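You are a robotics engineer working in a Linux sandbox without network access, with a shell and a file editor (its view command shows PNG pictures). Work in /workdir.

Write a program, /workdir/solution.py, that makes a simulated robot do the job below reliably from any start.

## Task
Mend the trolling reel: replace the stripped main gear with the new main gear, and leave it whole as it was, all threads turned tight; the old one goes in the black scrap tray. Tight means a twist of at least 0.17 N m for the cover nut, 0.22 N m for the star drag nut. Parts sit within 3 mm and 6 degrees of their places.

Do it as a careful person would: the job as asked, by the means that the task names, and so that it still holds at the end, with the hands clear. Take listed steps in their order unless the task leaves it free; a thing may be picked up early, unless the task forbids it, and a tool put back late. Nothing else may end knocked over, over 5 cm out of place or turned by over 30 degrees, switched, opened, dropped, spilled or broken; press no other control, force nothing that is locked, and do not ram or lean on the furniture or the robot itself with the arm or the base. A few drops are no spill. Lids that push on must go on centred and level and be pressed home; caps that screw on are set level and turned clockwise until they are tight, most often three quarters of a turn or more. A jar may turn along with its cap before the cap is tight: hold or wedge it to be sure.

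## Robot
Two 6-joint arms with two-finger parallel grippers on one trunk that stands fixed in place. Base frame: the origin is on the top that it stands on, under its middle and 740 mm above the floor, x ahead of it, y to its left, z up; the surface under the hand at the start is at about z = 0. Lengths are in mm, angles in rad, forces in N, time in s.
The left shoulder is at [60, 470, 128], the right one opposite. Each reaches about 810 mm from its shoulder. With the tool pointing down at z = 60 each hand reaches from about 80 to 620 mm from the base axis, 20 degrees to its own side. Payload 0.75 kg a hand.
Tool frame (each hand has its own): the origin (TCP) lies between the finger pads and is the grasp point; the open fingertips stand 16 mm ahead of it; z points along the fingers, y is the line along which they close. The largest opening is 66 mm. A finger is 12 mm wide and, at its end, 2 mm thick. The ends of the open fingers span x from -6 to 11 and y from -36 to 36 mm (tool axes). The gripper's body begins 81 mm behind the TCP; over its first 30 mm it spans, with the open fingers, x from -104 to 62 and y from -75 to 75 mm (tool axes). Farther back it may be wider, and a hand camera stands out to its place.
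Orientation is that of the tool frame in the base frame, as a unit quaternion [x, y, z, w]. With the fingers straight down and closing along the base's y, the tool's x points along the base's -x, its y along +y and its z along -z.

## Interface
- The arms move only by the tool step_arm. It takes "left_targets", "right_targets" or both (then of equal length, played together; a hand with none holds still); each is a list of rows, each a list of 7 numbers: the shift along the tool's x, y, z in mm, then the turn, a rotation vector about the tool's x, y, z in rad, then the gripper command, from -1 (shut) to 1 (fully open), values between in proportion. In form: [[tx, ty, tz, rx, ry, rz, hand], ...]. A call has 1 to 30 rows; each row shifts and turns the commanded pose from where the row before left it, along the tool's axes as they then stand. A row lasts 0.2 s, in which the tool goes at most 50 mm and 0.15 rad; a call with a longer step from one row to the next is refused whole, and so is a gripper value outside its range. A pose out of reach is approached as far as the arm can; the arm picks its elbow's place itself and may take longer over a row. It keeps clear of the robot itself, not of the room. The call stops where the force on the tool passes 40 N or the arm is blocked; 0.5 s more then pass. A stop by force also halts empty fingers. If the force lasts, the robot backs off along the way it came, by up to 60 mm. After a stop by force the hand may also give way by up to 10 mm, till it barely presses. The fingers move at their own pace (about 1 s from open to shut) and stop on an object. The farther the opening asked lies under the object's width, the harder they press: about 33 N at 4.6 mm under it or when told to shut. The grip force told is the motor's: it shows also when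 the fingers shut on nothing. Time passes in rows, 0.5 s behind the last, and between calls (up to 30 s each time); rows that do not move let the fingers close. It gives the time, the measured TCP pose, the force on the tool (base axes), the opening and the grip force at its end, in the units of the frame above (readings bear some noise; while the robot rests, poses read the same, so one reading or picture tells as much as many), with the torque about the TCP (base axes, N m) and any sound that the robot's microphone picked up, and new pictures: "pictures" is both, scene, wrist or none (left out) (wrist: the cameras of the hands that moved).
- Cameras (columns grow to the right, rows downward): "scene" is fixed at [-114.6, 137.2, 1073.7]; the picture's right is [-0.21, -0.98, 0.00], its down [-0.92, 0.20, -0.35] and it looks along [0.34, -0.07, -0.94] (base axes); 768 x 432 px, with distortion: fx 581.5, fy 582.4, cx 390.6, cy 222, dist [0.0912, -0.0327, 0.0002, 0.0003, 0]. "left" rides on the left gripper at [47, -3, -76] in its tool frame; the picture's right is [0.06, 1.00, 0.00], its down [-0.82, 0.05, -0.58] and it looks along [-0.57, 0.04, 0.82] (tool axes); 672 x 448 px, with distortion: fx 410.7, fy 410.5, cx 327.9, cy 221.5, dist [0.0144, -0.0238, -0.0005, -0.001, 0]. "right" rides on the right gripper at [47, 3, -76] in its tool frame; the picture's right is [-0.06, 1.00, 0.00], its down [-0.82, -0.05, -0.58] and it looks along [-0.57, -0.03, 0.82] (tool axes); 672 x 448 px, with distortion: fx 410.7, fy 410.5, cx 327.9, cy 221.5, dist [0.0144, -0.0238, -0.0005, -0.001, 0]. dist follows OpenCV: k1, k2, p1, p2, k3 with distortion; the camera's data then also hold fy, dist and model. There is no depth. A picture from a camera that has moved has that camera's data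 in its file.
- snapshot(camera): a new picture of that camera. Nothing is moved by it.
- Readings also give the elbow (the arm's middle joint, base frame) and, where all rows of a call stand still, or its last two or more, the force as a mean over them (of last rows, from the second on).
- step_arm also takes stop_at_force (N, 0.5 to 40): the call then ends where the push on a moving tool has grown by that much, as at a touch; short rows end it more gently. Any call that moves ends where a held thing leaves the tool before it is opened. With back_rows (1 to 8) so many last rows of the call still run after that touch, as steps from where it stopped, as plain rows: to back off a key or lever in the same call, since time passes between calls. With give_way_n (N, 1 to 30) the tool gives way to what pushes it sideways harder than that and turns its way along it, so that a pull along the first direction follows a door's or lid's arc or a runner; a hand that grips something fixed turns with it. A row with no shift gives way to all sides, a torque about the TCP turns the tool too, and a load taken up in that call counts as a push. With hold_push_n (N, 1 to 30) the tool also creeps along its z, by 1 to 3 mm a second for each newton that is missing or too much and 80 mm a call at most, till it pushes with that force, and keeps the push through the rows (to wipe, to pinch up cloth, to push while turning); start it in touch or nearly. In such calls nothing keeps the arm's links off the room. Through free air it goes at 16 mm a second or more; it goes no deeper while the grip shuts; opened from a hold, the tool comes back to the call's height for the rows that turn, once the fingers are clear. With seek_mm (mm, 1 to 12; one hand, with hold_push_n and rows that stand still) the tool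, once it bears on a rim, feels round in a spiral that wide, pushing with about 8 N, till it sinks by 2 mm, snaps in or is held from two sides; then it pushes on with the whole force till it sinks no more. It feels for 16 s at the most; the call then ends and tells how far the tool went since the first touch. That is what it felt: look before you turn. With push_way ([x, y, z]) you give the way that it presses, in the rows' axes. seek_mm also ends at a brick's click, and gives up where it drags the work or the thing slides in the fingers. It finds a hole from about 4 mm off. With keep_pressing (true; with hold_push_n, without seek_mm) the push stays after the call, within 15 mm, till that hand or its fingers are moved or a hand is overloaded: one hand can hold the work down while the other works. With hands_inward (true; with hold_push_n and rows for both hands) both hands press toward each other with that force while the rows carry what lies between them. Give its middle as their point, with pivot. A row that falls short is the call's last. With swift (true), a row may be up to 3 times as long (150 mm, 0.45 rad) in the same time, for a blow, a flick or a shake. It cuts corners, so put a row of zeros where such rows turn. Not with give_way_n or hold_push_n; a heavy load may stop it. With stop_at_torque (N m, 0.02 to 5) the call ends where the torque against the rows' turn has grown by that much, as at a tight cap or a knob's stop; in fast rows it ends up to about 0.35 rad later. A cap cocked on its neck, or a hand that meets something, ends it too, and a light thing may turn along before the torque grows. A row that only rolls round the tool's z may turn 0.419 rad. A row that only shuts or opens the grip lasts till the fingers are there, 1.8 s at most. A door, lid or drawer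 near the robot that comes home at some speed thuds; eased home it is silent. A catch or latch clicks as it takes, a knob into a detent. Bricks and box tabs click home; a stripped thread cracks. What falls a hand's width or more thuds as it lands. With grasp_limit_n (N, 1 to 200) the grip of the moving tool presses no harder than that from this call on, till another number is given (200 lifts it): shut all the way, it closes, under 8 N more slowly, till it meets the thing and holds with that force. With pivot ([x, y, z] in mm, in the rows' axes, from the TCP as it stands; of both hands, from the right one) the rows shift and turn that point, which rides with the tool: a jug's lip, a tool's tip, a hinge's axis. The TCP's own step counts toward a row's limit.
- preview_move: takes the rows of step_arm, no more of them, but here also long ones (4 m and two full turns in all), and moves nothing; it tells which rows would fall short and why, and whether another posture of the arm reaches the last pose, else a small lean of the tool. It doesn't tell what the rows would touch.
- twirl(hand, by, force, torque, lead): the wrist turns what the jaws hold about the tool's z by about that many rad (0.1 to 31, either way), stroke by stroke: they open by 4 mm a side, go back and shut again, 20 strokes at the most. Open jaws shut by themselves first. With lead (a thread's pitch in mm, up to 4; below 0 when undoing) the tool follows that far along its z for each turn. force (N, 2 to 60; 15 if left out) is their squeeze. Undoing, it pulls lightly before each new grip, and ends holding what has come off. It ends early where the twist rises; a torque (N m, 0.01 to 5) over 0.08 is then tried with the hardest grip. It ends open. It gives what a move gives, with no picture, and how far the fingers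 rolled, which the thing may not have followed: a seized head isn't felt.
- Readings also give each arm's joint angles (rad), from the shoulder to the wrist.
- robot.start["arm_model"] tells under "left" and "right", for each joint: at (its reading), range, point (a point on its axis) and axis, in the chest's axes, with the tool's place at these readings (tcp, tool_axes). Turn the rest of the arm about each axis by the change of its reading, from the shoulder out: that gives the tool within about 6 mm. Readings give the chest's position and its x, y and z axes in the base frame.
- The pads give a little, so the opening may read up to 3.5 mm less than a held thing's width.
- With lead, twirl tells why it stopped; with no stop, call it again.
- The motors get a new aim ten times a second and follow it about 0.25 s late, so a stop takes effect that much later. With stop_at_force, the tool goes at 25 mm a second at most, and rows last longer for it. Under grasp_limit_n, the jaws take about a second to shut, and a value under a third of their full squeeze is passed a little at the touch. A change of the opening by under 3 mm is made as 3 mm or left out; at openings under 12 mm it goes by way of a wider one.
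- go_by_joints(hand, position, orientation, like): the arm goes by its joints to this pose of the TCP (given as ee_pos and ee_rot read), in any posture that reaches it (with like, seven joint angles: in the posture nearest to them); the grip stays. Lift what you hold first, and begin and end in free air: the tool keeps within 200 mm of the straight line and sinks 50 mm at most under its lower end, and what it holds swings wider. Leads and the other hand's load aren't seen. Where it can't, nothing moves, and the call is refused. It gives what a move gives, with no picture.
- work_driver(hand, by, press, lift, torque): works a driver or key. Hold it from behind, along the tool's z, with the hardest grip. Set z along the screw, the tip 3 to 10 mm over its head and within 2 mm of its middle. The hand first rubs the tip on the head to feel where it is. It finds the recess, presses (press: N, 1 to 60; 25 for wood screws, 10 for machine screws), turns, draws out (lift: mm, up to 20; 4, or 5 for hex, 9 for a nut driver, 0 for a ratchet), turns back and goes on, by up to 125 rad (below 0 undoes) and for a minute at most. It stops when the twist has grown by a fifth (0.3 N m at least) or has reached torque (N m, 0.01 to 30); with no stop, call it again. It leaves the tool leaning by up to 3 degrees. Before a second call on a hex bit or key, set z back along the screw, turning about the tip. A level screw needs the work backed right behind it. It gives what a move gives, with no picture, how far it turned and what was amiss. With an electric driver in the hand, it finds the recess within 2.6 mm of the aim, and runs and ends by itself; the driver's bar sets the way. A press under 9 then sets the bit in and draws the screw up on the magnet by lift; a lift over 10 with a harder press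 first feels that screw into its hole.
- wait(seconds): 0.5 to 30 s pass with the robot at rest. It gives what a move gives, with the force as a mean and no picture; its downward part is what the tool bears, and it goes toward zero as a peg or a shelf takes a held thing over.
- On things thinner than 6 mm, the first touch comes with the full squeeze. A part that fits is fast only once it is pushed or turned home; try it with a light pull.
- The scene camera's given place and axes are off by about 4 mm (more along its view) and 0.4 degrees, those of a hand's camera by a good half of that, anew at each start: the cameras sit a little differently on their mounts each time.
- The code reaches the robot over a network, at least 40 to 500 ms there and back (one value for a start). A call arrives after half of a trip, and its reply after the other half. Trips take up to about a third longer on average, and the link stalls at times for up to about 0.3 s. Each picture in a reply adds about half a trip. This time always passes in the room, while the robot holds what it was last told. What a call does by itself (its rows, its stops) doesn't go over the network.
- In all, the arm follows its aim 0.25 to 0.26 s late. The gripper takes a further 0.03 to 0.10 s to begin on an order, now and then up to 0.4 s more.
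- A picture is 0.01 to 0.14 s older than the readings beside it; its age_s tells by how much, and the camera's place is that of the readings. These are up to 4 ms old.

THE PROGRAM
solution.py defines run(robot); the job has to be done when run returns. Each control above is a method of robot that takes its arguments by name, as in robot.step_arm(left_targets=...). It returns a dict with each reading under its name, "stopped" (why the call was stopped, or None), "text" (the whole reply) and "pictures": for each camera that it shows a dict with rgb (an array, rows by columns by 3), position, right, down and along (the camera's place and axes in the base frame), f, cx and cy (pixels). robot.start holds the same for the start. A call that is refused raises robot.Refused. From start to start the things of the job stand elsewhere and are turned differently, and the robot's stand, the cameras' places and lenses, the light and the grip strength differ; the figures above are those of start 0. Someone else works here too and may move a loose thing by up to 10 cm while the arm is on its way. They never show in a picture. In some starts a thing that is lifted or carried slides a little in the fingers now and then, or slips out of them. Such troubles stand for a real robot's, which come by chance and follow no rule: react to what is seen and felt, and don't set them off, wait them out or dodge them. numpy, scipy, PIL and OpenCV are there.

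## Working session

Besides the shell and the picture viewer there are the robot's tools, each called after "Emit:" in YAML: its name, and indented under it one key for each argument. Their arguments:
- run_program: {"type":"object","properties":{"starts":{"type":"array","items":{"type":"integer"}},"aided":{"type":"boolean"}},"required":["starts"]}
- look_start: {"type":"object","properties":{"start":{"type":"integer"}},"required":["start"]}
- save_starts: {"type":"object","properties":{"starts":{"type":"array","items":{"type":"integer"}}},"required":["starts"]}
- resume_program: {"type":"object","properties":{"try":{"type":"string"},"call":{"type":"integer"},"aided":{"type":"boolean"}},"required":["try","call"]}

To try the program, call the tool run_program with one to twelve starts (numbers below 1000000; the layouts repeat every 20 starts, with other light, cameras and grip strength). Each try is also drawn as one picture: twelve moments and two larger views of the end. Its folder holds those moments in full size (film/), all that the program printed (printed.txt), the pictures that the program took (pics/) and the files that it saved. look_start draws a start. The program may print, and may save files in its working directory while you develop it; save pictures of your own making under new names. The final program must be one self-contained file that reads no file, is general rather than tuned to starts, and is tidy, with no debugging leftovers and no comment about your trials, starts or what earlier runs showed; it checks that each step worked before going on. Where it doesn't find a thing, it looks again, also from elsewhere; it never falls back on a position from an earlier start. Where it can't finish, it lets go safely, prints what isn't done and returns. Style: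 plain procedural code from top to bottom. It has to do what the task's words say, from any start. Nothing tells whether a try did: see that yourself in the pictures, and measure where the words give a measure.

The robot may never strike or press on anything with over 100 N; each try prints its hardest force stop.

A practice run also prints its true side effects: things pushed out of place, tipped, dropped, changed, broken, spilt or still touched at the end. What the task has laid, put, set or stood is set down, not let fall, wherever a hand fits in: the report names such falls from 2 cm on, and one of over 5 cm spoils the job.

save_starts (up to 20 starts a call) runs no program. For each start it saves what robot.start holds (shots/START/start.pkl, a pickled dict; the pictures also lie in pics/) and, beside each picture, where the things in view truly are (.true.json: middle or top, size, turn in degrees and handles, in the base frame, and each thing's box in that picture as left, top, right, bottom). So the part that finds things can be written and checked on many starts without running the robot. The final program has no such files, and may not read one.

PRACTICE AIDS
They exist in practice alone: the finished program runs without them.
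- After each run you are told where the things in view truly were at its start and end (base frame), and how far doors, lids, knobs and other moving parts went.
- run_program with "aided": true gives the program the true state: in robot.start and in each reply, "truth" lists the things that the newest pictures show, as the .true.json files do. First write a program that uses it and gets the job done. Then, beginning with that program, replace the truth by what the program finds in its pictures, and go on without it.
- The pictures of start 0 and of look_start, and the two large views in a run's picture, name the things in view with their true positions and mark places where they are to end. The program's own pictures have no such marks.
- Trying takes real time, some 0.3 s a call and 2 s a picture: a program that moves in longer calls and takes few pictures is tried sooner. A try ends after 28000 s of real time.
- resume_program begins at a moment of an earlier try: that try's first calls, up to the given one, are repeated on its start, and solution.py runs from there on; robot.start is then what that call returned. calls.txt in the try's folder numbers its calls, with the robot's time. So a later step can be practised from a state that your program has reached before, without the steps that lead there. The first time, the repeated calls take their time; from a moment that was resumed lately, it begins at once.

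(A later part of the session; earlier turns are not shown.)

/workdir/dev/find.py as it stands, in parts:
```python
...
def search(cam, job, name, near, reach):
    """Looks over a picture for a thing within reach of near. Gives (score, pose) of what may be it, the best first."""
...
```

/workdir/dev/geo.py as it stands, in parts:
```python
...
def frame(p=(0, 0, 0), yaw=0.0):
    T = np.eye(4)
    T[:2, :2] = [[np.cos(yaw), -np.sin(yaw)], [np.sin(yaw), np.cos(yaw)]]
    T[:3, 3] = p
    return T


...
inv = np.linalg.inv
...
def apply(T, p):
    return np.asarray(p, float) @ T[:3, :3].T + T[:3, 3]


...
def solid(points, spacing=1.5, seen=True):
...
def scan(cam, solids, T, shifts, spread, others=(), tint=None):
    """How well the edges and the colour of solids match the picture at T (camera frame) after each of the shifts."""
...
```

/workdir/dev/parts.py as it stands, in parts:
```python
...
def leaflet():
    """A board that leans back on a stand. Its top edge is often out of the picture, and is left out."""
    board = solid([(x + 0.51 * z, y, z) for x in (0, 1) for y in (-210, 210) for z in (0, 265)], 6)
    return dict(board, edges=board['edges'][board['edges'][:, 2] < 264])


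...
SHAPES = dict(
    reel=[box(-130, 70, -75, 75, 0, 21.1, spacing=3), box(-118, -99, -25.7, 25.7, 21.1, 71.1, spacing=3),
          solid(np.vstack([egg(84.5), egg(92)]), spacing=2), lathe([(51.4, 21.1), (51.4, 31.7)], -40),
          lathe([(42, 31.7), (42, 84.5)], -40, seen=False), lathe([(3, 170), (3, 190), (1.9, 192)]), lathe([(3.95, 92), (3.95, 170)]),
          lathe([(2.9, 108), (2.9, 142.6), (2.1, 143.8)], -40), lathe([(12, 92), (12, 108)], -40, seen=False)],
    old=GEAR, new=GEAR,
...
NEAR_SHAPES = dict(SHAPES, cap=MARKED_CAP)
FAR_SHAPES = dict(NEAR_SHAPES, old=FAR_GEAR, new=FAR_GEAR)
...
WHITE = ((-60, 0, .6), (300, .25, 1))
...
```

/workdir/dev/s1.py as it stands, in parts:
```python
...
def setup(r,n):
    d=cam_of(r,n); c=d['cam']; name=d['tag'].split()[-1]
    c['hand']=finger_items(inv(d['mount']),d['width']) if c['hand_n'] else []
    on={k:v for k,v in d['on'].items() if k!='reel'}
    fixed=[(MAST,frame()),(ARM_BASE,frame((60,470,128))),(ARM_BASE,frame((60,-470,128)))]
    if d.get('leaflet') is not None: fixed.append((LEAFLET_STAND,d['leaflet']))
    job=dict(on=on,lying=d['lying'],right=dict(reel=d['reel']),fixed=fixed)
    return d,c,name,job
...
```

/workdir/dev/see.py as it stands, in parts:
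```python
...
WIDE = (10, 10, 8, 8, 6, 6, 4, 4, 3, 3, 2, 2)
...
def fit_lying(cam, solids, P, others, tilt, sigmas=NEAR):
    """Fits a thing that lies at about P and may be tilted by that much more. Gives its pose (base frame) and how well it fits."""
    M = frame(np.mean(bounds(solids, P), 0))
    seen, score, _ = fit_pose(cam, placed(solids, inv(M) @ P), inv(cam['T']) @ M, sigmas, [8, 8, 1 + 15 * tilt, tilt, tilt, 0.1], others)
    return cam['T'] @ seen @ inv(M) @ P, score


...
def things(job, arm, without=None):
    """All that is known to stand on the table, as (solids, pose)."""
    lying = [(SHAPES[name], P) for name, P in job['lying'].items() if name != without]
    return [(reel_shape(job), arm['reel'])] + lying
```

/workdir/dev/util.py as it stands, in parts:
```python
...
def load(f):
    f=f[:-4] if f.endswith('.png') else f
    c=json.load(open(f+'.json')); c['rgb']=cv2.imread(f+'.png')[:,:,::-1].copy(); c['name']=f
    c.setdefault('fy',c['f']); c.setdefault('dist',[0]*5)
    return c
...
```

```bash
cd /workdir/dev; cat main.py harness.py rs.py sab.py; diff ../bak37/find.py find.py
```

```text
from work import *


# ---------------------------------------------------------------- the job

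def take_off(robot, job, name):
    fetch(robot, job, name)
    lay_aside(robot, job, job['right'])


def scrap(robot, job, name):
    """Lays a part in the scrap tray, after a last look at the tray from above it."""
    def aim():
        spot = job['lying']['tray'][:3, 3] + (0, 0, 4)
        return choose_place(dict(job, barred=job['barred'][:1]), arm, spot, 20, 1)

    arm = job['right']
    if 'tray' not in job['lying']:
        locate(robot, job, 'tray')
    fetch(robot, job, name)
    travel(robot, job, arm, raised(aim()[0], 60))
    see_lying(robot, job, arm, 'tray', 20)
    set_down(robot, job, arm, *aim())
    see_lying(robot, job, arm, 'tray', 10)
    low, high = bounds(SHAPES[name], inv(job['lying']['tray']) @ job['lying'][name])
    if max(*-low[:2], *high[:2]) > 68 or high[2] > 32:
        raise Trouble('the %s does not lie in the scrap tray' % TITLES[name])


def put_back(robot, job, name):
    fetch(robot, job, name)
    (screw_on if PARTS[name]['tight'] else put_on)(robot, job, job['right'], name)


def put_down(robot, job, arm):
    """Lays aside what a hand holds or, failing that, lowers it from the hand's home until it bears on something."""
    try:
        lay_aside(robot, job, arm)
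    except Trouble:
        if not arm['held']:
            raise
        go_home(robot, arm)
        rise(robot, arm, overhang(arm) + 65 - wanted(arm)[2, 3], 25)
        while wanted(arm)[2, 3] > overhang(arm) - 20 and not step_down(robot, arm, 4):
            pass
        job['last'][arm['held']] = true_pose(arm)[:3, 3]


def free_hands(robot, job):
    """After a mishap: puts down what a hand still holds, opens the fingers and lifts the hands."""
    for arm in (job['left'], job['right']):
        anchor(robot, arm)
        if arm['held']:
            put_down(robot, job, arm)
        open_up(robot, arm)
        if arm['read'][2, 3] < 200:
            try_move(robot, arm, backed(wanted(arm), 40), 8)
        rise_to(robot, arm, 245, 15)
        set_grip(robot, arm, OPEN)


def find_reel_again(robot, job):
    """Makes sure that the reel still stands where it stood."""
    right = job['right']
    if right['calibrated']:
        take_turn(robot, job, right)
        move(robot, right, right['reel'] @ down((20, 0, 255), np.pi))
        if see_reel(robot, job, right):
            return
    job['last']['reel'] = right['reel'][:3, 3]
    find_reel(robot, job, 'reel')


def find_tray_again(robot, job):
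    """Notes the place of the scrap tray anew, since a falling part can push it."""
    if 'tray' in job['lying']:
        P = job['lying']['tray']
        score, P = refit(job, job['right'], view_of(robot, job, P[:3, 3], 0.8, 190), 'tray', P, 40)
        dbg('tray', round(score, 2), gap(job['lying']['tray'], P) * (1, 1, 1, 57, 57, 57), P[:3, 3], tr(NAMES['tray']))  #D
        if score > 0.72:
            job['lying']['tray'] = P


def attempt(robot, job, step, name):
    """Does one step, starting it afresh after a mishap. Tells whether it got done."""
    for tries in range(7):
        try:
            if tries:
                free_hands(robot, job)
            if tries and step is not find_reel:
                find_reel_again(robot, job)
                find_tray_again(robot, job)
            step(robot, job, name)
            return True
        except (Trouble, robot.Refused) as trouble:
            print('Mishap: %s.' % trouble)
            dbg('TROUBLE', trouble, true_pose(job['right'])[:3, 3])  #D
            for arm in (job['left'], job['right']):
                if arm['slipped']:
                    job['last'][arm['slipped']], arm['slipped'] = true_pose(arm)[:3, 3], None
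    return False


def withdraw(robot, job):
    try:
        free_hands(robot, job)
        go_home(robot, job['left'])
        go_home(robot, job['right'])
    except (Trouble, robot.Refused) as trouble:
        print('The hands could not be drawn back: %s.' % trouble)


STEPS = ([(find_reel, 'reel', 'find the %s'), (find_leaflet, 'leaflet', 'find the %s'), (locate, 'tray', 'find the %s')]
         + [(take_off, name, 'take off the %s') for name in ('cap', 'crank', 'star', 'sleeve', 'nut', 'cover', 'drum')]
         + [(scrap, 'old', 'put the %s in the scrap tray')]
         + [(put_back, name, 'fit the %s') for name in ('new', 'drum', 'cover', 'nut', 'sleeve', 'star', 'crank', 'cap')])


def run(robot):
    robot = Counting(robot)  #D
    left, right = new_arm(robot, 'left'), new_arm(robot, 'right')
    # on: the parts on the reel, in its frame. lying: things on the table. last: where a lost thing was last.
    # fixed: the robot's body and the leaflet. barred: other space to keep out of.
    job = dict(left=left, right=right, on={name: PARTS[name]['seat'] for name in PARTS if name != 'new'}, lying={}, last={},
               fixed=[(MAST, frame()), (ARM_BASE, frame(left['shoulder'])), (ARM_BASE, frame(right['shoulder']))],
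               barred=[(BEHIND_MAST, frame())])
    job = DEV['job'] = resumed(robot) or job  #D
    for k, (step, name, _) in enumerate(STEPS):
        if skip(job, k): continue  #D
        if not attempt(robot, job, step, name):
            print('Not done: %s.' % '; '.join(words % TITLES[thing] for _, thing, words in STEPS[k:]))
            break
        job['done'] = k + 1; checkpoint(job, step.__name__ + ' ' + name)  #D
    else:
        print('The reel is mended.')
    withdraw(robot, job)
import pickle, glob, os, time
np.set_printoptions(precision=2, suppress=True, linewidth=200)
DEV = dict(calls=0, shots=0, reply=None, job=None, truths={})
NAMES = dict(cap='crank cap', crank='reel crank', star='star drag nut', sleeve='spacer sleeve', nut='cover nut', cover='side cover', drum='drag drum', old='stripped main gear', new='new main gear', tray='black scrap tray', leaflet='gear change leaflet')
def skip(job, k): return k < job.get('done', 0)
def dbg(*a):
    with open('log.txt', 'a') as f: print(f"[{DEV['calls']}]", *a, file=f)
def keep(cam, job, arm, tag='', show=(), **more):
    c = {k: v for k, v in cam.items() if k not in ('edge', 'hand', 'rgb') and isinstance(k, str)}
    c['hand_n'] = len(cam['hand']); c['side'] = next((s for s in ('left', 'right') if s in job and len(cam['hand']) and np.allclose(cam['hand'][0][1], finger_items(inv(job[s]['mount']), job[s]['width'])[0][1])), None)
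    if c['side']: arm = dict(job[c['side']], reel=arm['reel'])
    c['png'] = cv2.imencode('.png', cam['rgb'])[1]; c['show'] = list(show)
    pickle.dump(dict(cam=c, reel=arm.get('reel'), on=dict(job.get('on', {}), reel=np.eye(4)), lying=dict(job.get('lying', {})), width=arm['width'], mount=arm['mount'], side=arm['side'], tag=tag, held=arm['held'], hold=arm.get('hold'),
                     truth=DEV['reply'].get('truth'), truths=DEV['truths'], leaflet=job['fixed'][3][1] if len(job['fixed']) > 3 else None, **more), open(f"cam_{DEV['calls']:03d}.pkl", 'wb'))
def truth(name):
    return DEV['truths'].get(name)
def tr(name):
    t = truth(name); return t and (t['centre'], t['yaw'], t['tilt'])
class Counting:
    def __init__(s, robot): s._r = robot; s.start = robot.start; s.Refused = robot.Refused; s._see(robot.start)
    def _see(s, r):
        DEV['reply'] = r
        for t in r.get('truth') or ():
            if 'centre' in t: DEV['truths'][t['name']] = t
    def __getattr__(s, n):
        def f(**k):
            r = sabotage(s, k) if n == 'step_arm' and SABOTAGE else None
            if r is None: r = getattr(s._r, n)(**k); DEV['calls'] += 1
            s._see(r)
            for l in r['text'].split('\n'):
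                if 'heard' in l: dbg('HEARD', l[:200])
            return r
        return f
def checkpoint(job, name):
    pickle.dump((job, DEV['calls'], DEV.get('truths')), open(f"ck_{DEV['calls']:04d}.pkl", 'wb')); dbg('== checkpoint', name, 'call', DEV['calls'], 'cpu', round(time.process_time()))
def resumed(robot):
    if robot.start['clock'] > 0:
        import base64, zlib
        job, DEV['calls'], DEV['truths'] = pickle.loads(zlib.decompress(base64.b64decode(SAVED))); DEV['job'] = job; return job
def state(tag, arm):
    T = true_pose(arm); job = DEV['job']
    if arm['reel'] is not None and np.linalg.norm(T[:2, 3] - arm['reel'][:2, 3]) < 80: T = inv(arm['reel']) @ T
    extra = [l[:300] for l in arm['text'].split('\n') if not l.startswith(('left_', 'right_', 'chest', 'clock', 'truth', 'right joints', 'left joints'))]
    dbg(tag, 'pad', apply(T, (PAD, 0, TIP)).round(1), 'z', (T[:2, 2] * 57.3).round(1), 'lag', (gap(arm['read'], arm['aim']) * (1, 1, 1, 57, 57, 57)).round(1), 'w', arm['width'], 'F', arm['force'], arm['torque'], 'roll', round(arm['q'][5], 2), *extra)
def shot(robot, job, arm, tag=''):
    cam = look(robot, arm); keep(cam, job, arm, tag); return cam
SABOTAGE = 0
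def sabotage(s, k):
    job = DEV['job']
    if not job: return None
    rng = DEV.setdefault('rng', np.random.default_rng(int(abs(s.start['right_ee_pos'][0] * 10 + s.start['left_ee_pos'][2] * 1000 + SALT))))
    side = 'left' if 'left_targets' in k else 'right'
    name, rows = job[side]['held'], k[side + '_targets']
    key = (name, job.get('done', 0))
    if name is None: return None
    plan = DEV.setdefault('plan', {})
    if key not in plan: plan[key] = int(rng.integers(*ROWS)) if rng.random() < SABOTAGE and name in VICTIMS else -1
    if plan[key] < 0 or len(k) > 1: return None
    if plan[key] > len(rows): plan[key] -= len(rows); return None
    n, plan[key] = max(plan[key], 1), -1
    wide = min(1.0, 2 * (job[side]['width'] + 16) / OPEN - 1)
    extra = (rows[n:n + 2] + [[0.0] * 7] * 2)[:2]
    rows = rows[:n][-24:] if n <= 24 else None
    if rows is None: return None
    r = s._r.step_arm(**{side + '_targets': rows + [list(e[:6]) + [wide] for e in extra] + [[0.0] * 6 + [wide]] * 2}); DEV['calls'] += 1
    dbg('SABOTAGE', name, r[side + '_ee_pos'])
    return dict(r, stopped='the held thing left the tool')
SALT, ROWS, VICTIMS = 0, (6, 40), list(PARTS)
# resumes after a loss: the last checkpoint's state, without the lost part
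_resumed = resumed
def resumed(robot):
    job = _resumed(robot); name, at, DEV['calls'] = LOST
    job['on'].pop(name, None); job['lying'].pop(name, None); job['last'][name] = np.array(at, float)
    for arm in (job['left'], job['right']):
        note(arm, robot.start); arm['aim'], arm['goal'], arm['held'], arm['grip'] = arm['read'], arm['q'], None, OPEN
    free_hands(robot, job); find_reel_again(robot, job); find_tray_again(robot, job)
    del STEPS[job['done'] + MORE:]
    return job
MORE = 1
def new_arm(robot, side): return dict(shoulder=np.zeros(3))
SABOTAGE, VICTIMS = 0.55, ['nut', 'cover', 'drum', 'old', 'new']
11,13c11,13
< def resting(solids, tilt, yaw):
<     """The pose in which a thing rests on z = 0 with its middle over the origin."""
<     T = frame(yaw=yaw) @ twist([0, 0, 0, tilt, 0, 0])
---
> def resting(name, solids, tilt, yaw):
>     """The pose in which a thing, tilted by that many degrees, rests on z = 0 with its middle over the origin."""
>     T = frame(yaw=yaw) @ twist([0, 0, 0, np.radians(tilt), 0, 0]) @ frame(yaw=ROLLS.get((name, tilt), 0))
39c39
<             R = resting(solids, np.radians(tilt), yaw)
---
>             R = resting(name, solids, tilt, yaw)
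56c56
<               (0.7, P[2, 2] < -0.9 and name != 'nut'))  # an underside has fewer edges to fit
---
>               (0.7, P[2, 2] < -0.9 and name not in ('nut', 'cover')))  # an underside has fewer edges to fit
161c161
<                 right['reel'] = frame((*P[:2, 3], 0), yaw_of(P))
---
>                 right['reel'] = job['left']['reel'] = frame((*P[:2, 3], 0), yaw_of(P))
172c172
<     """Notes where the leaflet stands, if there is one, so as to keep clear of it."""
---
>     """Notes where the leaflet stands, if there is one, so as to keep clear of it. A hand's camera has the last word."""
174,177c174,181
<         for score, P in search(cam, job, name, near, reach)[:1]:
<             if score > 0.18:
<                 dbg('LEAFLET', apply(P, (96.5, 0, 0)), np.degrees(yaw_of(P)), tr(NAMES['leaflet']))  #D
<                 return job['fixed'].append((LEAFLET_STAND, levelled(P)))
---
>         for hint, P in search(cam, job, name, near, reach)[:1]:
>             if hint > HINT:
>                 p = apply(P, (-130, 0, 0))
>                 cam = view_of(robot, job, p, yaw_of(P) - bearing(arm_for(job, p), p))
>                 for score, Q in search(cam, job, name, P[:3, 3], 260)[:1]:
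>                     if score > LIKELY:
>                         dbg('LEAFLET', apply(Q, (96.5, 0, 0)), np.degrees(yaw_of(Q)), tr(NAMES['leaflet']))  #D
>                         return job['fixed'].append((LEAFLET_STAND, levelled(Q)))
```

```bash
cd /workdir/dev; cat s1.py s5.py vw.py; cat /tmp/leaf.txt | head -30; ls ../shots | tr '\n' ' '; ls ../runs | grep -E '^04' | tr '\n' ' '; grep -h LEAFLET ../runs/0[23]*/log.txt | cut -c1-150 | sort -u | head -40
```

```text
# re-run saved searches offline: s1.py RUN:CALL ...
from vw import *
import find, time
find.dbg=lambda *a:None; find.keep=lambda *a,**k:None; find.time=time
from find import *
N=dict(cap='crank cap', crank='reel crank', star='star drag nut', sleeve='spacer sleeve', nut='cover nut', cover='side cover', drum='drag drum', old='stripped main gear', new='new main gear', tray='black scrap tray')
def setup(r,n):
    d=cam_of(r,n); c=d['cam']; name=d['tag'].split()[-1]
    c['hand']=finger_items(inv(d['mount']),d['width']) if c['hand_n'] else []
    on={k:v for k,v in d['on'].items() if k!='reel'}
    fixed=[(MAST,frame()),(ARM_BASE,frame((60,470,128))),(ARM_BASE,frame((60,-470,128)))]
    if d.get('leaflet') is not None: fixed.append((LEAFLET_STAND,d['leaflet']))
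    job=dict(on=on,lying=d['lying'],right=dict(reel=d['reel']),fixed=fixed)
    return d,c,name,job
def mid(name,P): return np.mean(bounds(SHAPES[name],P),0)
if __name__=='__main__':
  for a in sys.argv[1:]:
    r,n=a.split(':'); d,c,name,job=setup(r,n); t=d['truths'][N[name]]
    f=search(c,job,name,d['near'],d['reach'])
    print(a,name,t['centre'],t['yaw'],t['tilt'],'near',d['near'].round(),d['reach'],*['%.2f %s %d;'%(s,mid(name,P).round(),np.degrees(np.arccos(min(1,P[2,2])))) for s,P in f[:3]])
    view=inv(c['T']); solids=NEAR_SHAPES[name]; others=c['hand']+[(s,view@T) for s,T in things(job,job['right'])+job['fixed']]
    best=None
    for yaw in np.arange(0,TURN,0.05):
        R=resting(name,solids,t['tilt'],yaw); R=frame(np.array(t['centre'])-mid(name,R))@R
        sh=grid(12,1.5); sc=scan(c,solids,view@R,sh@view[:3,:3].T,3,others)
        if best is None or sc.max()>best[0]: best=(sc.max(),frame(sh[sc.argmax()])@R)
    P,fit=fit_lying(c,solids,best[1],others,0.06)
    z=np.zeros((1,3))
    print('   truth: rough %.2f fit %.2f scan %.2f with tint %.2f'%(best[0],fit,scan(c,solids,view@P,z,2,others)[0],scan(c,solids,view@P,z,2,others,LOOKS[name][0])[0]),mid(name,P).round(),'collide',collide([(solids,P)],things(job,job['right'])[1:],-6),collide([(solids,P)],job['fixed'],-6))
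from s1 import *
import see
see.dbg=print; see.tr=lambda *a:None; see.NAMES=N
ims=[]
for a in sys.argv[1:]:
    r,n=a.split(':'); d,c,name,job=setup(r,n); t=d['truths'][N[name]]
    f=search(c,job,name,d['near'],d['reach']); view=inv(c['T'])
    print(a,t['centre'],t['yaw'],t['tilt'],d['truths']['black scrap tray']['centre'],job['lying']['tray'][:3,3],*['%.2f %s %s;'%(s,mid(name,P).round(),P[2,:3].round(2)) for s,P in f[:4]])
    ims.append(overlay(c,[(SHAPES[name],view@f[0][1]),(SHAPES['tray'],view@job['lying']['tray']),(reel_shape(job),view@job['right']['reel'])],1.2,others=c['hand']))
mont(ims,'/workdir/v/a.png',2)
import sys,pickle,glob,argparse
from util import *
from see import *
from mont import mont
def last(): return sorted(glob.glob('/workdir/runs/*'))[-1]
def rundir(r): return last() if r is None else (glob.glob(f'/workdir/runs/{r}')+glob.glob(f'/workdir/runs/{r}*'))[0]
def cam_of(r,n):
    d=pickle.load(open(f'{rundir(r)}/cam_{int(n):03d}.pkl','rb'))
    if 'png' in d['cam']: d['cam']['rgb']=cv2.imdecode(d['cam']['png'],1)
    return d
if __name__=='__main__':
    p=argparse.ArgumentParser();p.add_argument('n',nargs='*');p.add_argument('-r');p.add_argument('-c',type=int,default=2);p.add_argument('-s',type=float,default=1);p.add_argument('-o',action='store_true');p.add_argument('-k',type=int,nargs=4);p.add_argument('-g',type=float,default=1)
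    a=p.parse_args(); ims=[]
    for n in a.n or [f.split('_')[-1][:-4] for f in sorted(glob.glob(rundir(a.r)+'/cam_*.pkl'))]:
        r,n=n.split(':') if ':' in n else (a.r,n)
        d=cam_of(r,n); c=d['cam']; items=[]
        if a.o:
            items=[(SHAPES[k],T) for k,T in c.get('show',())]
            if d['reel'] is not None: items+=[(SHAPES[k],inv(c['T'])@d['reel']@T) for k,T in d['on'].items()]
        H,W=c['rgb'].shape[:2]
        crop=None if a.k is None else (W-a.k[2],H-a.k[3],W-a.k[0],H-a.k[1])
        im=overlay(c,items,a.s,others=finger_items(inv(d['mount']),d['width']) if W<700 else (),crop=crop,gamma=a.g)
        im=np.ascontiguousarray(im); cv2.putText(im,f"{n} {d['tag']}",(4,14),0,0.5,(0,255,255),1); ims.append(im)
    mont(ims,'/workdir/v/a.png',a.c)
040_start137:17 040_start136:17 040_start135:17 040_start2:17 040_start3:17 040_start5:17 040_start7:17 040_start9:17 040_start10:17 040_start13:17 040_start18:17 040_start19:18
0 1 10 11 12 13 14 15 16 17 18 19 2 3 4 5 6 7 8 9 040_start10 040_start13 040_start135 040_start136 040_start137 040_start18 040_start19 040_start2 040_start3 040_start5 040_start7 040_start9 [15] LEAFLET [ 512.5  -147.72    0.02] -3.8842297950573896 ([503.0, -148.0, 133.0], -94.0, 0)
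[15] LEAFLET [ 517.75 -121.08   -0.09] -1.27094876438664 ([525.0, -120.0, 133.0], -90.0, 0)
[15] LEAFLET [449.1    1.91   0.43] 9.303008104597014 ([550.0, -71.0, 133.0], -88.0, 0)
[15] LEAFLET [456.75 -94.49  -0.42] -4.659136131158445 ([447.0, -93.0, 133.0], -95.0, 0)
[15] LEAFLET [462.64 -26.76  -1.75] 5.7090715457510575 ([464.0, -34.0, 133.0], -85.0, 0)
[15] LEAFLET [471.14 -81.26   0.32] -6.228761602726543 ([462.0, -72.0, 133.0], -95.0, 0)
[15] LEAFLET [473.68 -91.55  -0.11] 2.7607643618648186 ([471.0, -102.0, 133.0], -88.0, 0)
[15] LEAFLET [484.21 -95.91   0.05] -4.99663476571629 ([468.0, -102.0, 133.0], -93.0, 0)
[15] LEAFLET [499.92 -44.61  -0.34] -1.8344239423034485 ([502.0, -42.0, 133.0], -91.0, 0)
[15] LEAFLET [503.32 -76.23  -0.06] -1.317232910170009 ([504.0, -87.0, 133.0], -92.0, 0)
[15] LEAFLET [507.72 -83.5   -0.4 ] -1.6175948108753395 ([502.0, -84.0, 133.0], -91.0, 0)
[15] LEAFLET [509.15 -97.1   -0.19] -4.1690725291770665 ([511.0, -102.0, 133.0], -95.0, 0)
[15] LEAFLET [515.56 -99.94   0.23] -1.1316532423931198 ([505.0, -95.0, 133.0], -91.0, 0)
[15] LEAFLET [519.52 -91.35  -0.46] -7.348250550891964 ([514.0, -99.0, 133.0], -96.0, 0)
[15] LEAFLET [566.03 -90.85  -0.3 ] -0.47404640375480644 ([565.0, -97.0, 133.0], -91.0, 0)
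[15] LEAFLET [570.09 -50.27  -0.19] -2.070591249966866 ([570.0, -55.0, 133.0], -92.0, 0)
[16] LEAFLET [ 557.04 -190.49   -0.83] 0.8628700441072581 ([556.0, -193.0, 133.0], -90.0, 0)
[16] LEAFLET [536.32 -48.13   0.22] -3.737877657299909 ([521.0, -45.0, 133.0], -94.0, 0)
```

```bash
cd /workdir/dev; export OMP_NUM_THREADS=1; python3 vw.py 040_start137:15 040_start3:15 040_start136:15 040_start10:15 -o -c 2 -s 1; grep -h search ../runs/040_start{137,3,136,10}/log.txt | cut -c1-200
```

```text
[3] search reel 0.39 [245. -14.   0.] 0; 0.39 [245. -14.   1.] 0; 0.37 [244. -13.   1.] 0; cpu 28
[15] search leaflet 0.28 [354. -14.   0.] 0; 0.24 [477. -92.  -1.] 0; 0.22 [459. -83.   1.] 0; cpu 30
[17] search leaflet 0.22 [458. -79.   0.] 0; 0.22 [459. -78.  -0.] 0; 0.22 [459. -78.  -0.] 0; cpu 31
[19] search leaflet 0.02 [ 315. -221.   -0.] 0; 0.02 [ 317. -208.   -0.] 0; 0.02 [ 294. -149.   -0.] 0; cpu 32
[21] search leaflet 0.08 [320. -76.   0.] 0; 0.03 [ 322. -119.    0.] 0; 0.03 [280. -86.  -0.] 0; cpu 33
[34] search leaflet 0.06 [203. 231.  -0.] 0; 0.06 [200. 241.   0.] 0; 0.05 [264. 102.   0.] 0; cpu 35
[37] search leaflet 0.00 [ 495. -534.    0.] 0; 0.00 [ 417. -632.    0.] 0; 0.00 [ 437. -569.    0.] 0; cpu 36
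[40] search leaflet 0.01 [299. 532.  -0.] 0; 0.01 [294. 504.   0.] 0; 0.01 [242. 560.   0.] 0; cpu 37
[43] search leaflet 0.07 [120.  87.   1.] 0; 0.06 [121. 131.  -0.] 0; 0.00 [-71.  63.   0.] 0; cpu 38
[45] search leaflet 0.03 [ 359. -107.    0.] 0; 0.01 [ 25. -56.   0.] 0; 0.01 [ 26. -47.  -0.] 0; cpu 39
[48] search leaflet 0.05 [208. 374.  -0.] 0; 0.04 [267. 374.  -0.] 0; 0.03 [243. 372.   0.] 0; cpu 40
[51] search leaflet 0.02 [ 357. -526.   -0.] 0; 0.01 [ 343. -521.   -0.] 0; 0.01 [ 371. -528.   -0.] 0; cpu 41
[54] search leaflet 0.04 [162. 425.   0.] 0; 0.03 [163. 398.   0.] 0; 0.02 [185. 536.   0.] 0; cpu 42
[57] search leaflet 0.11 [ 322. -198.   -0.] 0; 0.04 [ 278. -197.   -0.] 0; 0.03 [ 428. -121.    0.] 0; cpu 43
[59] search leaflet 0.03 [ 205. -478.    0.] 0; 0.02 [ 297. -468.    0.] 0; 0.01 [ 289. -414.   -0.] 0; cpu 44
[62] search leaflet 0.27 [230.  79.  -0.] 0; 0.25 [232.  79.   0.] 0; 0.06 [221. 136.  -0.] 0; cpu 45
[64] search leaflet cpu 45
[66] search leaflet 0.00 [ 286. -684.    0.] 0; 0.00 [ 156. -496.    0.] 0; 0.00 [ 169. -626.   -0.] 0; cpu 46
[69] search leaflet 0.06 [171. 538.   0.] 0; 0.06 [177. 551.   0.] 0; 0.02 [231. 342.   0.] 0; cpu 47
[3] search reel 0.42 [169.  19.   0.] 0; 0.41 [169.  19.   0.] 0; 0.41 [169.  19.   0.] 0; cpu 30
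[15] search leaflet 0.18 [529.  23.   1.] 0; 0.18 [531.  24.   1.] 0; 0.17 [533.  25.   0.] 0; cpu 32
[17] search leaflet 0.23 [476.  -4.   0.] 0; 0.21 [476.  -2.   0.] 0; 0.19 [471. -54.   0.] 0; cpu 33
[19] search leaflet 0.13 [366. -63.   0.] 0; 0.13 [365. -65.   0.] 0; 0.13 [365. -65.   0.] 0; cpu 34
[21] search leaflet 0.18 [518.  -8.   0.] 0; 0.16 [ 503. -159.    0.] 0; 0.15 [368. -58.  -0.] 0; cpu 35
[23] search leaflet 0.07 [ 356. -112.    2.] 0; 0.07 [ 356. -112.    2.] 0; 0.06 [ 353. -173.    0.] 0; cpu 36
[36] search leaflet 0.04 [247.  -5.  -0.] 0; 0.03 [239.  -3.  -0.] 0; 0.03 [245.  -3.  -0.] 0; cpu 38
[39] search leaflet 0.02 [ 494. -524.    0.] 0; 0.00 [ 465. -531.    0.] 0; 0.00 [ 465. -603.   -0.] 0; cpu 39
[42] search leaflet 0.00 [275. 505.   0.] 0; 0.00 [268. 530.  -0.] 0; 0.00 [288. 530.   0.] 0; cpu 40
[45] search leaflet 0.16 [229.  48.   0.] 0; 0.04 [247.  92.   0.] 0; 0.04 [299. 223.  -0.] 0; cpu 41
[46] search leaflet 0.06 [195. -30.   0.] 0; 0.06 [216. 254.   0.] 0; 0.06 [206. 219.  -0.] 0; cpu 42
[48] search leaflet 0.06 [ 312. -305.   -0.] 0; 0.05 [ 291. -304.   -0.] 0; 0.02 [ 280. -100.    0.] 0; cpu 43
[51] search leaflet 0.09 [ 96. 133.   0.] 0; 0.01 [261. 120.   0.] 0; 0.00 [265. 131.  -0.] 0; cpu 44
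[54] search leaflet 0.02 [ 336. -340.   -0.] 0; 0.01 [ 337. -354.    0.] 0; 0.01 [ 341. -354.    0.] 0; cpu 45
[57] search leaflet 0.02 [207. 732.  -0.] 0; 0.01 [173. 523.   0.] 0; 0.01 [205. 730.  -0.] 0; cpu 46
[60] search leaflet 0.25 [367. -72.  -0.] 0; 0.19 [ 357. -175.   -0.] 0; 0.19 [ 357. -176.   -0.] 0; cpu 46
[62] search leaflet 0.19 [367. -58.   0.] 0; 0.17 [367. -65.  -0.] 0; 0.17 [365. -93.  -0.] 0; cpu 47
[64] search leaflet 0.08 [ 284. -477.    0.] 0; 0.08 [ 305. -481.   -0.] 0; 0.02 [ 245. -442.   -0.] 0; cpu 48
[67] search leaflet 0.09 [106. 127.   0.] 0; 0.09 [106. 127.  -0.] 0; 0.03 [128. 129.  -0.] 0; cpu 49
[70] search leaflet 0.02 [ 243. -686.    0.] 0; 0.00 [ 188. -488.    0.] 0; 0.00 [ 166. -627.    0.] 0; cpu 50
[73] search leaflet 0.01 [218. 327.   0.] 0; 0.01 [234. 334.   0.] 0; 0.01 [160. 565.   0.] 0; cpu 52
[3] search reel 0.40 [201. -39.  -1.] 0; 0.40 [201. -39.  -1.] 0; 0.40 [201. -39.  -1.] 0; cpu 28
[15] search leaflet 0.28 [ 421. -119.    0.] 0; 0.19 [555. -48.   0.] 0; 0.16 [ 248. -201.    0.] 0; cpu 31
[17] search leaflet 0.22 [ 416. -120.   -0.] 0; 0.18 [ 416. -125.   -0.] 0; 0.18 [417. -91.  -0.] 0; cpu 32
[19] search leaflet 0.03 [215. 177.   0.] 0; 0.03 [282. -66.  -0.] 0; 0.03 [281. -64.  -0.] 0; cpu 34
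[21] search leaflet 0.14 [ 257. -286.    0.] 0; 0.07 [ 254. -395.    0.] 0; 0.05 [ 232. -264.   -0.] 0; cpu 35
[23] search leaflet 0.08 [ 253. -317.    0.] 0; 0.07 [ 255. -245.   -0.] 0; 0.07 [ 427. -193.    0.] 0; cpu 36
[36] search leaflet 0.04 [163. 149.  -0.] 0; 0.03 [163.  99.   0.] 0; 0.03 [182.  95.  -0.] 0; cpu 39
[39] search leaflet 0.00 [ 474. -572.   -0.] 0; 0.00 [ 470. -582.    0.] 0; 0.00 [ 438. -587.    0.] 0; cpu 40
[42] search leaflet 0.05 [263. 391.   0.] 0; 0.04 [292. 393.  -0.] 0; 0.04 [291. 392.   0.] 0; cpu 41
[45] search leaflet 0.05 [217. 235.  -0.] 0; 0.04 [130. 230.  -0.] 0; 0.02 [136. 220.  -0.] 0; cpu 42
[47] search leaflet 0.04 [ 231. -129.   -0.] 0; 0.03 [  97. -162.    0.] 0; 0.02 [ 25. -64.  -0.] 0; cpu 43
[50] search leaflet 0.01 [260.  87.   0.] 0; 0.01 [261.  74.  -0.] 0; 0.01 [261.  79.  -0.] 0; cpu 44
[53] search leaflet 0.05 [ 266. -248.    0.] 0; 0.02 [ 264. -349.    0.] 0; 0.02 [ 264. -349.    0.] 0; cpu 45
[56] search leaflet 0.02 [202. 501.  -0.] 0; 0.02 [220. 503.  -0.] 0; 0.02 [263. 506.  -0.] 0; cpu 46
[59] search leaflet 0.21 [ 413. -128.    2.] 0; 0.18 [416. -93.  -0.] 0; 0.17 [416. -92.   0.] 0; cpu 47
[61] search leaflet 0.17 [ 418. -100.   -0.] 0; 0.15 [ 416. -118.    0.] 0; 0.15 [ 416. -157.   -0.] 0; cpu 48
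[63] search leaflet 0.11 [ 258. -165.   -0.] 0; 0.03 [ 223. -409.    0.] 0; 0.03 [ 227. -423.   -0.] 0; cpu 49
[66] search leaflet 0.11 [163.  82.   0.] 0; 0.11 [161.  82.  -0.] 0; 0.10 [173.  75.   0.] 0; cpu 50
[69] search leaflet 0.00 [ 182. -494.    0.] 0; 0.00 [ 327. -694.   -0.] 0; 0.00 [ 190. -633.   -0.] 0; cpu 51
[72] search leaflet 0.10 [316. 375.   0.] 0; 0.10 [304. 375.   0.] 0; 0.08 [254. 378.   0.] 0; cpu 52
[3] search reel 0.61 [205. -86.   0.] 0; 0.61 [176. -31.  -0.] 0; 0.60 [184. -31.   0.] 0; cpu 44
[15] search leaflet 0.47 [ 403. -147.    0.] 0; 0.44 [ 408. -147.   -0.] 0; 0.42 [ 414. -146.    0.] 0; cpu 46
[17] search leaflet 0.21 [ 416. -141.    0.] 0; 0.21 [ 417. -141.    0.] 0; 0.21 [ 416. -141.    0.] 0; cpu 47
[19] search leaflet 0.02 [421. -53.   0.] 0; 0.01 [420. -59.   0.] 0; 0.01 [234. 199.  -0.] 0; cpu 48
[21] search leaflet 0.20 [ 423. -129.    1.] 0; 0.20 [ 423. -130.    1.] 0; 0.12 [ 419. -192.    0.] 0; cpu 49
[23] search leaflet 0.17 [ 413. -174.    0.] 0; 0.16 [ 419. -126.   -0.] 0; 0.16 [ 552. -228.    0.] 0; cpu 50
[36] search leaflet 0.02 [202. -12.   1.] 0; 0.02 [218. -60.  -0.] 0; 0.02 [216. -13.   0.] 0; cpu 52
[39] search leaflet 0.00 [ 487. -536.    0.] 0; 0.00 [ 462. -603.    0.] 0; 0.00 [ 447. -500.   -0.] 0; cpu 53
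[42] search leaflet 0.02 [301. 389.   0.] 0; 0.02 [293. 389.  -0.] 0; 0.01 [292. 361.   0.] 0; cpu 54
[45] search leaflet 0.03 [160. 195.  -0.] 0; 0.03 [214. -39.   0.] 0; 0.01 [ 67. -17.  -0.] 0; cpu 55
[47] search leaflet 0.13 [ 259. -143.   -0.] 0; 0.12 [ 283. -124.    0.] 0; 0.12 [ 283. -124.    0.] 0; cpu 55
[49] search leaflet 0.12 [ 414. -146.    4.] 0; 0.12 [ 414. -146.    4.] 0; 0.10 [ 275. -188.   -1.] 0; cpu 56
[52] search leaflet 0.04 [198. 135.   0.] 0; 0.03 [203. 150.  -0.] 0; 0.03 [202. 145.   0.] 0; cpu 57
[55] search leaflet 0.02 [ 346. -524.   -0.] 0; 0.02 [ 362. -536.   -0.] 0; 0.02 [ 360. -528.   -0.] 0; cpu 58
[58] search leaflet 0.01 [326. 737.  -0.] 0; 0.01 [333. 728.  -0.] 0; 0.01 [333. 739.   0.] 0; cpu 59
[61] search leaflet 0.23 [ 411. -140.    4.] 0; 0.21 [ 413. -137.    3.] 0; 0.17 [ 416. -106.    1.] 0; cpu 60
[63] search leaflet 0.21 [ 416. -140.   -0.] 0; 0.20 [ 416. -144.   -0.] 0; 0.17 [ 419. -103.   -0.] 0; cpu 61
[65] search leaflet 0.05 [ 267. -517.    0.] 0; 0.02 [ 192. -506.    0.] 0; 0.02 [ 207. -517.    0.] 0; cpu 62
[68] search leaflet 0.06 [ 77. 110.  -1.] 0; 0.03 [ 96. 113.   0.] 0; 0.02 [118. 125.   0.] 0; cpu 63
[71] search leaflet 0.01 [ 163. -497.    0.] 0; 0.01 [ 175. -531.    0.] 0; 0.00 [ 158. -514.   -0.] 0; cpu 64
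[74] search leaflet 0.08 [295. 376.   0.] 0; 0.06 [318. 382.   0.] 0; 0.03 [342. 382.   0.] 0; cpu 66
```

View /workdir/v/a.png

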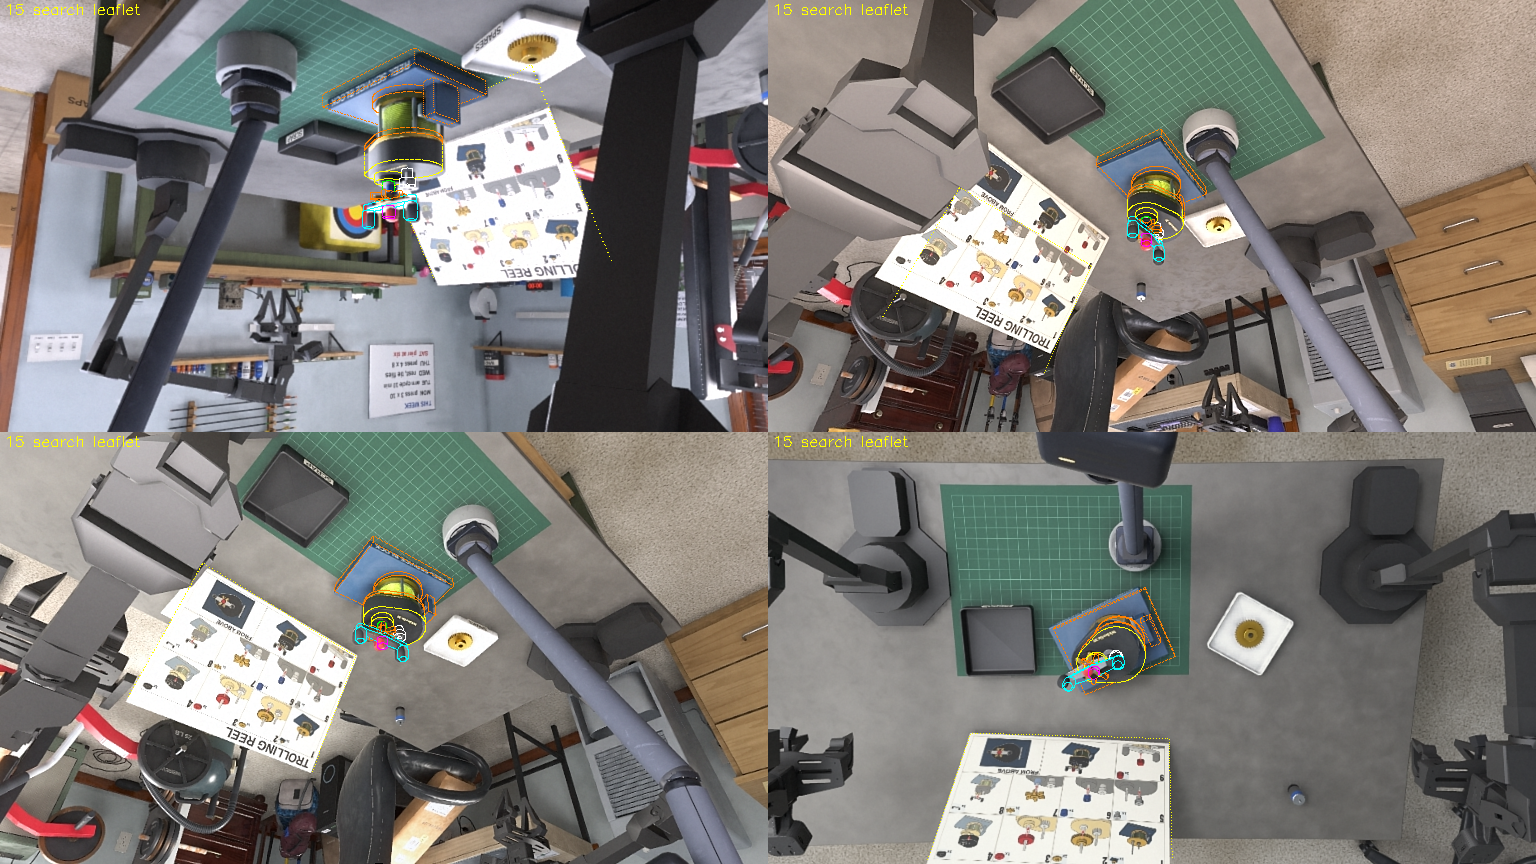

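```bash
cd /workdir/dev; export OMP_NUM_THREADS=1; cat > lf.py <<'E'
from s1 import *
import parts
runs=[]
for f in sorted(glob.glob('/workdir/runs/0[2-4]*/log.txt')):
    for l in open(f):
        if 'search leaflet' in l:
            runs.append((f.split('/')[-2], int(l[1:l.index(']')]))); break
seen=set()
full=solid([(x + 0.51 * z, y, z) for x in (0, 1) for y in (-210, 210) for z in (0, 265)], 6)
old=parts.leaflet()
for r,n in runs[::-1]:
    s=r.split('start')[1]
    if s in seen: continue
    try: d,c,name,job=setup(r,n)
    except Exception as e: continue
    seen.add(s)
    t=d['truths'].get('gear change leaflet')
    if t is None:
        p=glob.glob(f'/workdir/shots/{int(s)%20}/pics/*scene.true.json')
        import json
        t=[x for x in (lambda j: j if isinstance(j,list) else j.get('things', j))(json.load(open(p[0]))) if 'leaflet' in x.get('name','')] if p else None
        t=t[0] if t else None
    out=[]
    for shape in (old,full):
        for S in (SHAPES,NEAR_SHAPES,FAR_SHAPES): S['leaflet']=[shape]
        f=search(c,job,name,d['near'],d['reach'])
        if not f: out.append('none'); continue
        P=f[0][1]; m=apply(P,(96.5,0,0))
        other=next((s for s,Q in f if np.linalg.norm((Q-P)[:3,3])>40),0)
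        out.append('%.2f (%.2f) %s'%(f[0][0],other,(m-np.array(t['centre']))[:2].round() if t else m.round()))
    print(r,n,*out,sep=' | ',flush=True)
E
python3 lf.py
```

```text
040_start9 | 15 | 0.35 (0.13) [10.  8.] | 0.32 (0.10) [14.  6.]
040_start7 | 15 | 0.45 (0.11) [-1.  4.] | 0.44 (0.15) [3. 1.]
040_start5 | 15 | 0.50 (0.17) [4. 1.] | 0.50 (0.11) [12. -1.]
040_start3 | 15 | 0.18 (0.16) [163.  93.] | 0.27 (0.20) [23.  6.]
040_start2 | 15 | 0.39 (0.10) [ 3. -3.] | 0.34 (0.07) [ 3. -3.]
040_start19 | 16 | 0.37 (0.12) [ -2. -12.] | 0.31 (0.08) [ -2. -13.]
040_start18 | 15 | 0.43 (0.21) [-11.   0.] | 0.46 (0.07) [-5.  0.]
040_start137 | 15 | 0.28 (0.22) [-101.   73.] | 0.28 (0.25) [ 22. -10.]
040_start136 | 15 | 0.28 (0.19) [-7. -1.] | 0.32 (0.21) [-5. -2.]
040_start135 | 15 | 0.40 (0.12) [0. 5.] | 0.36 (0.15) [3. 4.]
040_start13 | 15 | 0.14 (0.12) [ 136. -102.] | 0.09 (0.08) [134. -95.]
040_start10 | 15 | 0.47 (0.13) [-3. -2.] | 0.28 (0.02) [-11.  -1.]
037_start138 | 15 | 0.44 (0.13) [6. 1.] | 0.45 (0.14) [10.  1.]
037_start134 | 15 | 0.38 (0.17) [1. 6.] | 0.39 (0.14) [8. 4.]
037_start133 | 15 | 0.40 (0.12) [-1.  7.] | 0.35 (0.09) [1. 7.]
036_start132 | 15 | 0.44 (0.19) [-2.  5.] | 0.53 (0.10) [4. 3.]
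036_start131 | 15 | 0.43 (0.19) [-2. -3.] | 0.45 (0.24) [-3. -4.]
036_start130 | 15 | 0.44 (0.25) [9. 0.] | 0.28 (0.17) [ 7. -0.]
036_start129 | 15 | 0.42 (0.24) [ 3. 10.] | 0.43 (0.18) [ 4. 10.]
036_start128 | 15 | 0.39 (0.25) [-1. 11.] | 0.45 (0.14) [ 8. 10.]
036_start127 | 15 | 0.35 (0.21) [16.  6.] | 0.35 (0.22) [19.  5.]
035_start126 | 15 | 0.49 (0.09) [10. -1.] | 0.35 (0.10) [15. -1.]
035_start125 | 15 | 0.41 (0.11) [11. -5.] | 0.38 (0.09) [17. -7.]
035_start124 | 16 | 0.35 (0.16) [15. -3.] | 0.35 (0.15) [23. -6.]
035_start123 | 15 | 0.35 (0.13) [10. -9.] | 0.40 (0.10) [ 16. -12.]
035_start122 | 15 | 0.34 (0.18) [5. 8.] | 0.39 (0.08) [9. 6.]
035_start121 | 16 | 0.41 (0.22) [-2.  3.] | 0.45 (0.16) [3. 2.]
```

```bash
cd /workdir/dev; export OMP_NUM_THREADS=1; cat > lf2.py <<'E'
from s1 import *
import json
print([x for x in (lambda j: j if isinstance(j,list) else j.get('things', j))(json.load(open(glob.glob('/workdir/shots/0/pics/*scene.true.json')[0]))) if 'leaflet' in x.get('name','')])
V=[]
for r in '040_start9 040_start7 040_start5 040_start2 040_start18 040_start136 040_start135 037_start138 037_start134 036_start132 036_start131 036_start129 036_start128 036_start127 035_start125 035_start123 035_start122 040_start137'.split():
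    d,c,name,job=setup(r,15); t=d['truths'].get('gear change leaflet')
    if t is None: continue
    V.append((c,frame((*t['centre'][:2],0),np.radians(t['yaw']+90))@frame((-96.5,0,0)),[(s,inv(c['T'])@T) for s,T in things(job,job['right'])+job['fixed']]))
print(len(V))
for top in (125,130,135,140,145):
    row=[]
    for h in (260,265,270):
        S=[solid([(x + top/h * z, y, z) for x in (0, 1) for y in (-210, 210) for z in (0, h)], 6)]
        sc=[];e=[]
        for c,P,o in V:
            Q,fit=fit_lying(c,S,P,o,0.005,WIDE); sc.append(fit*scan(c,S,inv(c['T'])@Q,np.zeros((1,3)),2,o,WHITE)[0]); e.append(Q[0,3]-P[0,3])
        row.append('%.3f %5.1f %4.1f'%(np.mean(sc),np.mean(e),np.std(e)))
    print(top,*row,sep=' | ')
E
python3 lf2.py; python3 vw.py 040_start13:15 040_start13:17 040_start3:17 040_start137:17 -o -c 2 -s 1
```

```text
[{'name': 'gear change leaflet', 'centre': [523.0, -143.0, 133.0], 'size': [420.0, 193.0, 265.0], 'yaw': -87.0, 'tilt': 0, 'foot_top_z': [0.0, 265.0], 'box': [343, -3, 568, 156]}]
18
125 | 0.296  14.5  8.1 | 0.346  12.9  8.2 | 0.365  10.2  8.2
130 | 0.335  13.3  7.7 | 0.373  10.2  8.1 | 0.394   7.2  7.3
135 | 0.374  10.8  7.9 | 0.400   7.1  7.4 | 0.416   4.9  6.8
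140 | 0.404   7.4  7.6 | 0.421   4.6  6.7 | 0.417   3.2  6.9
145 | 0.422   4.5  7.0 | 0.425   2.9  6.7 | 0.423   1.7  7.2
```

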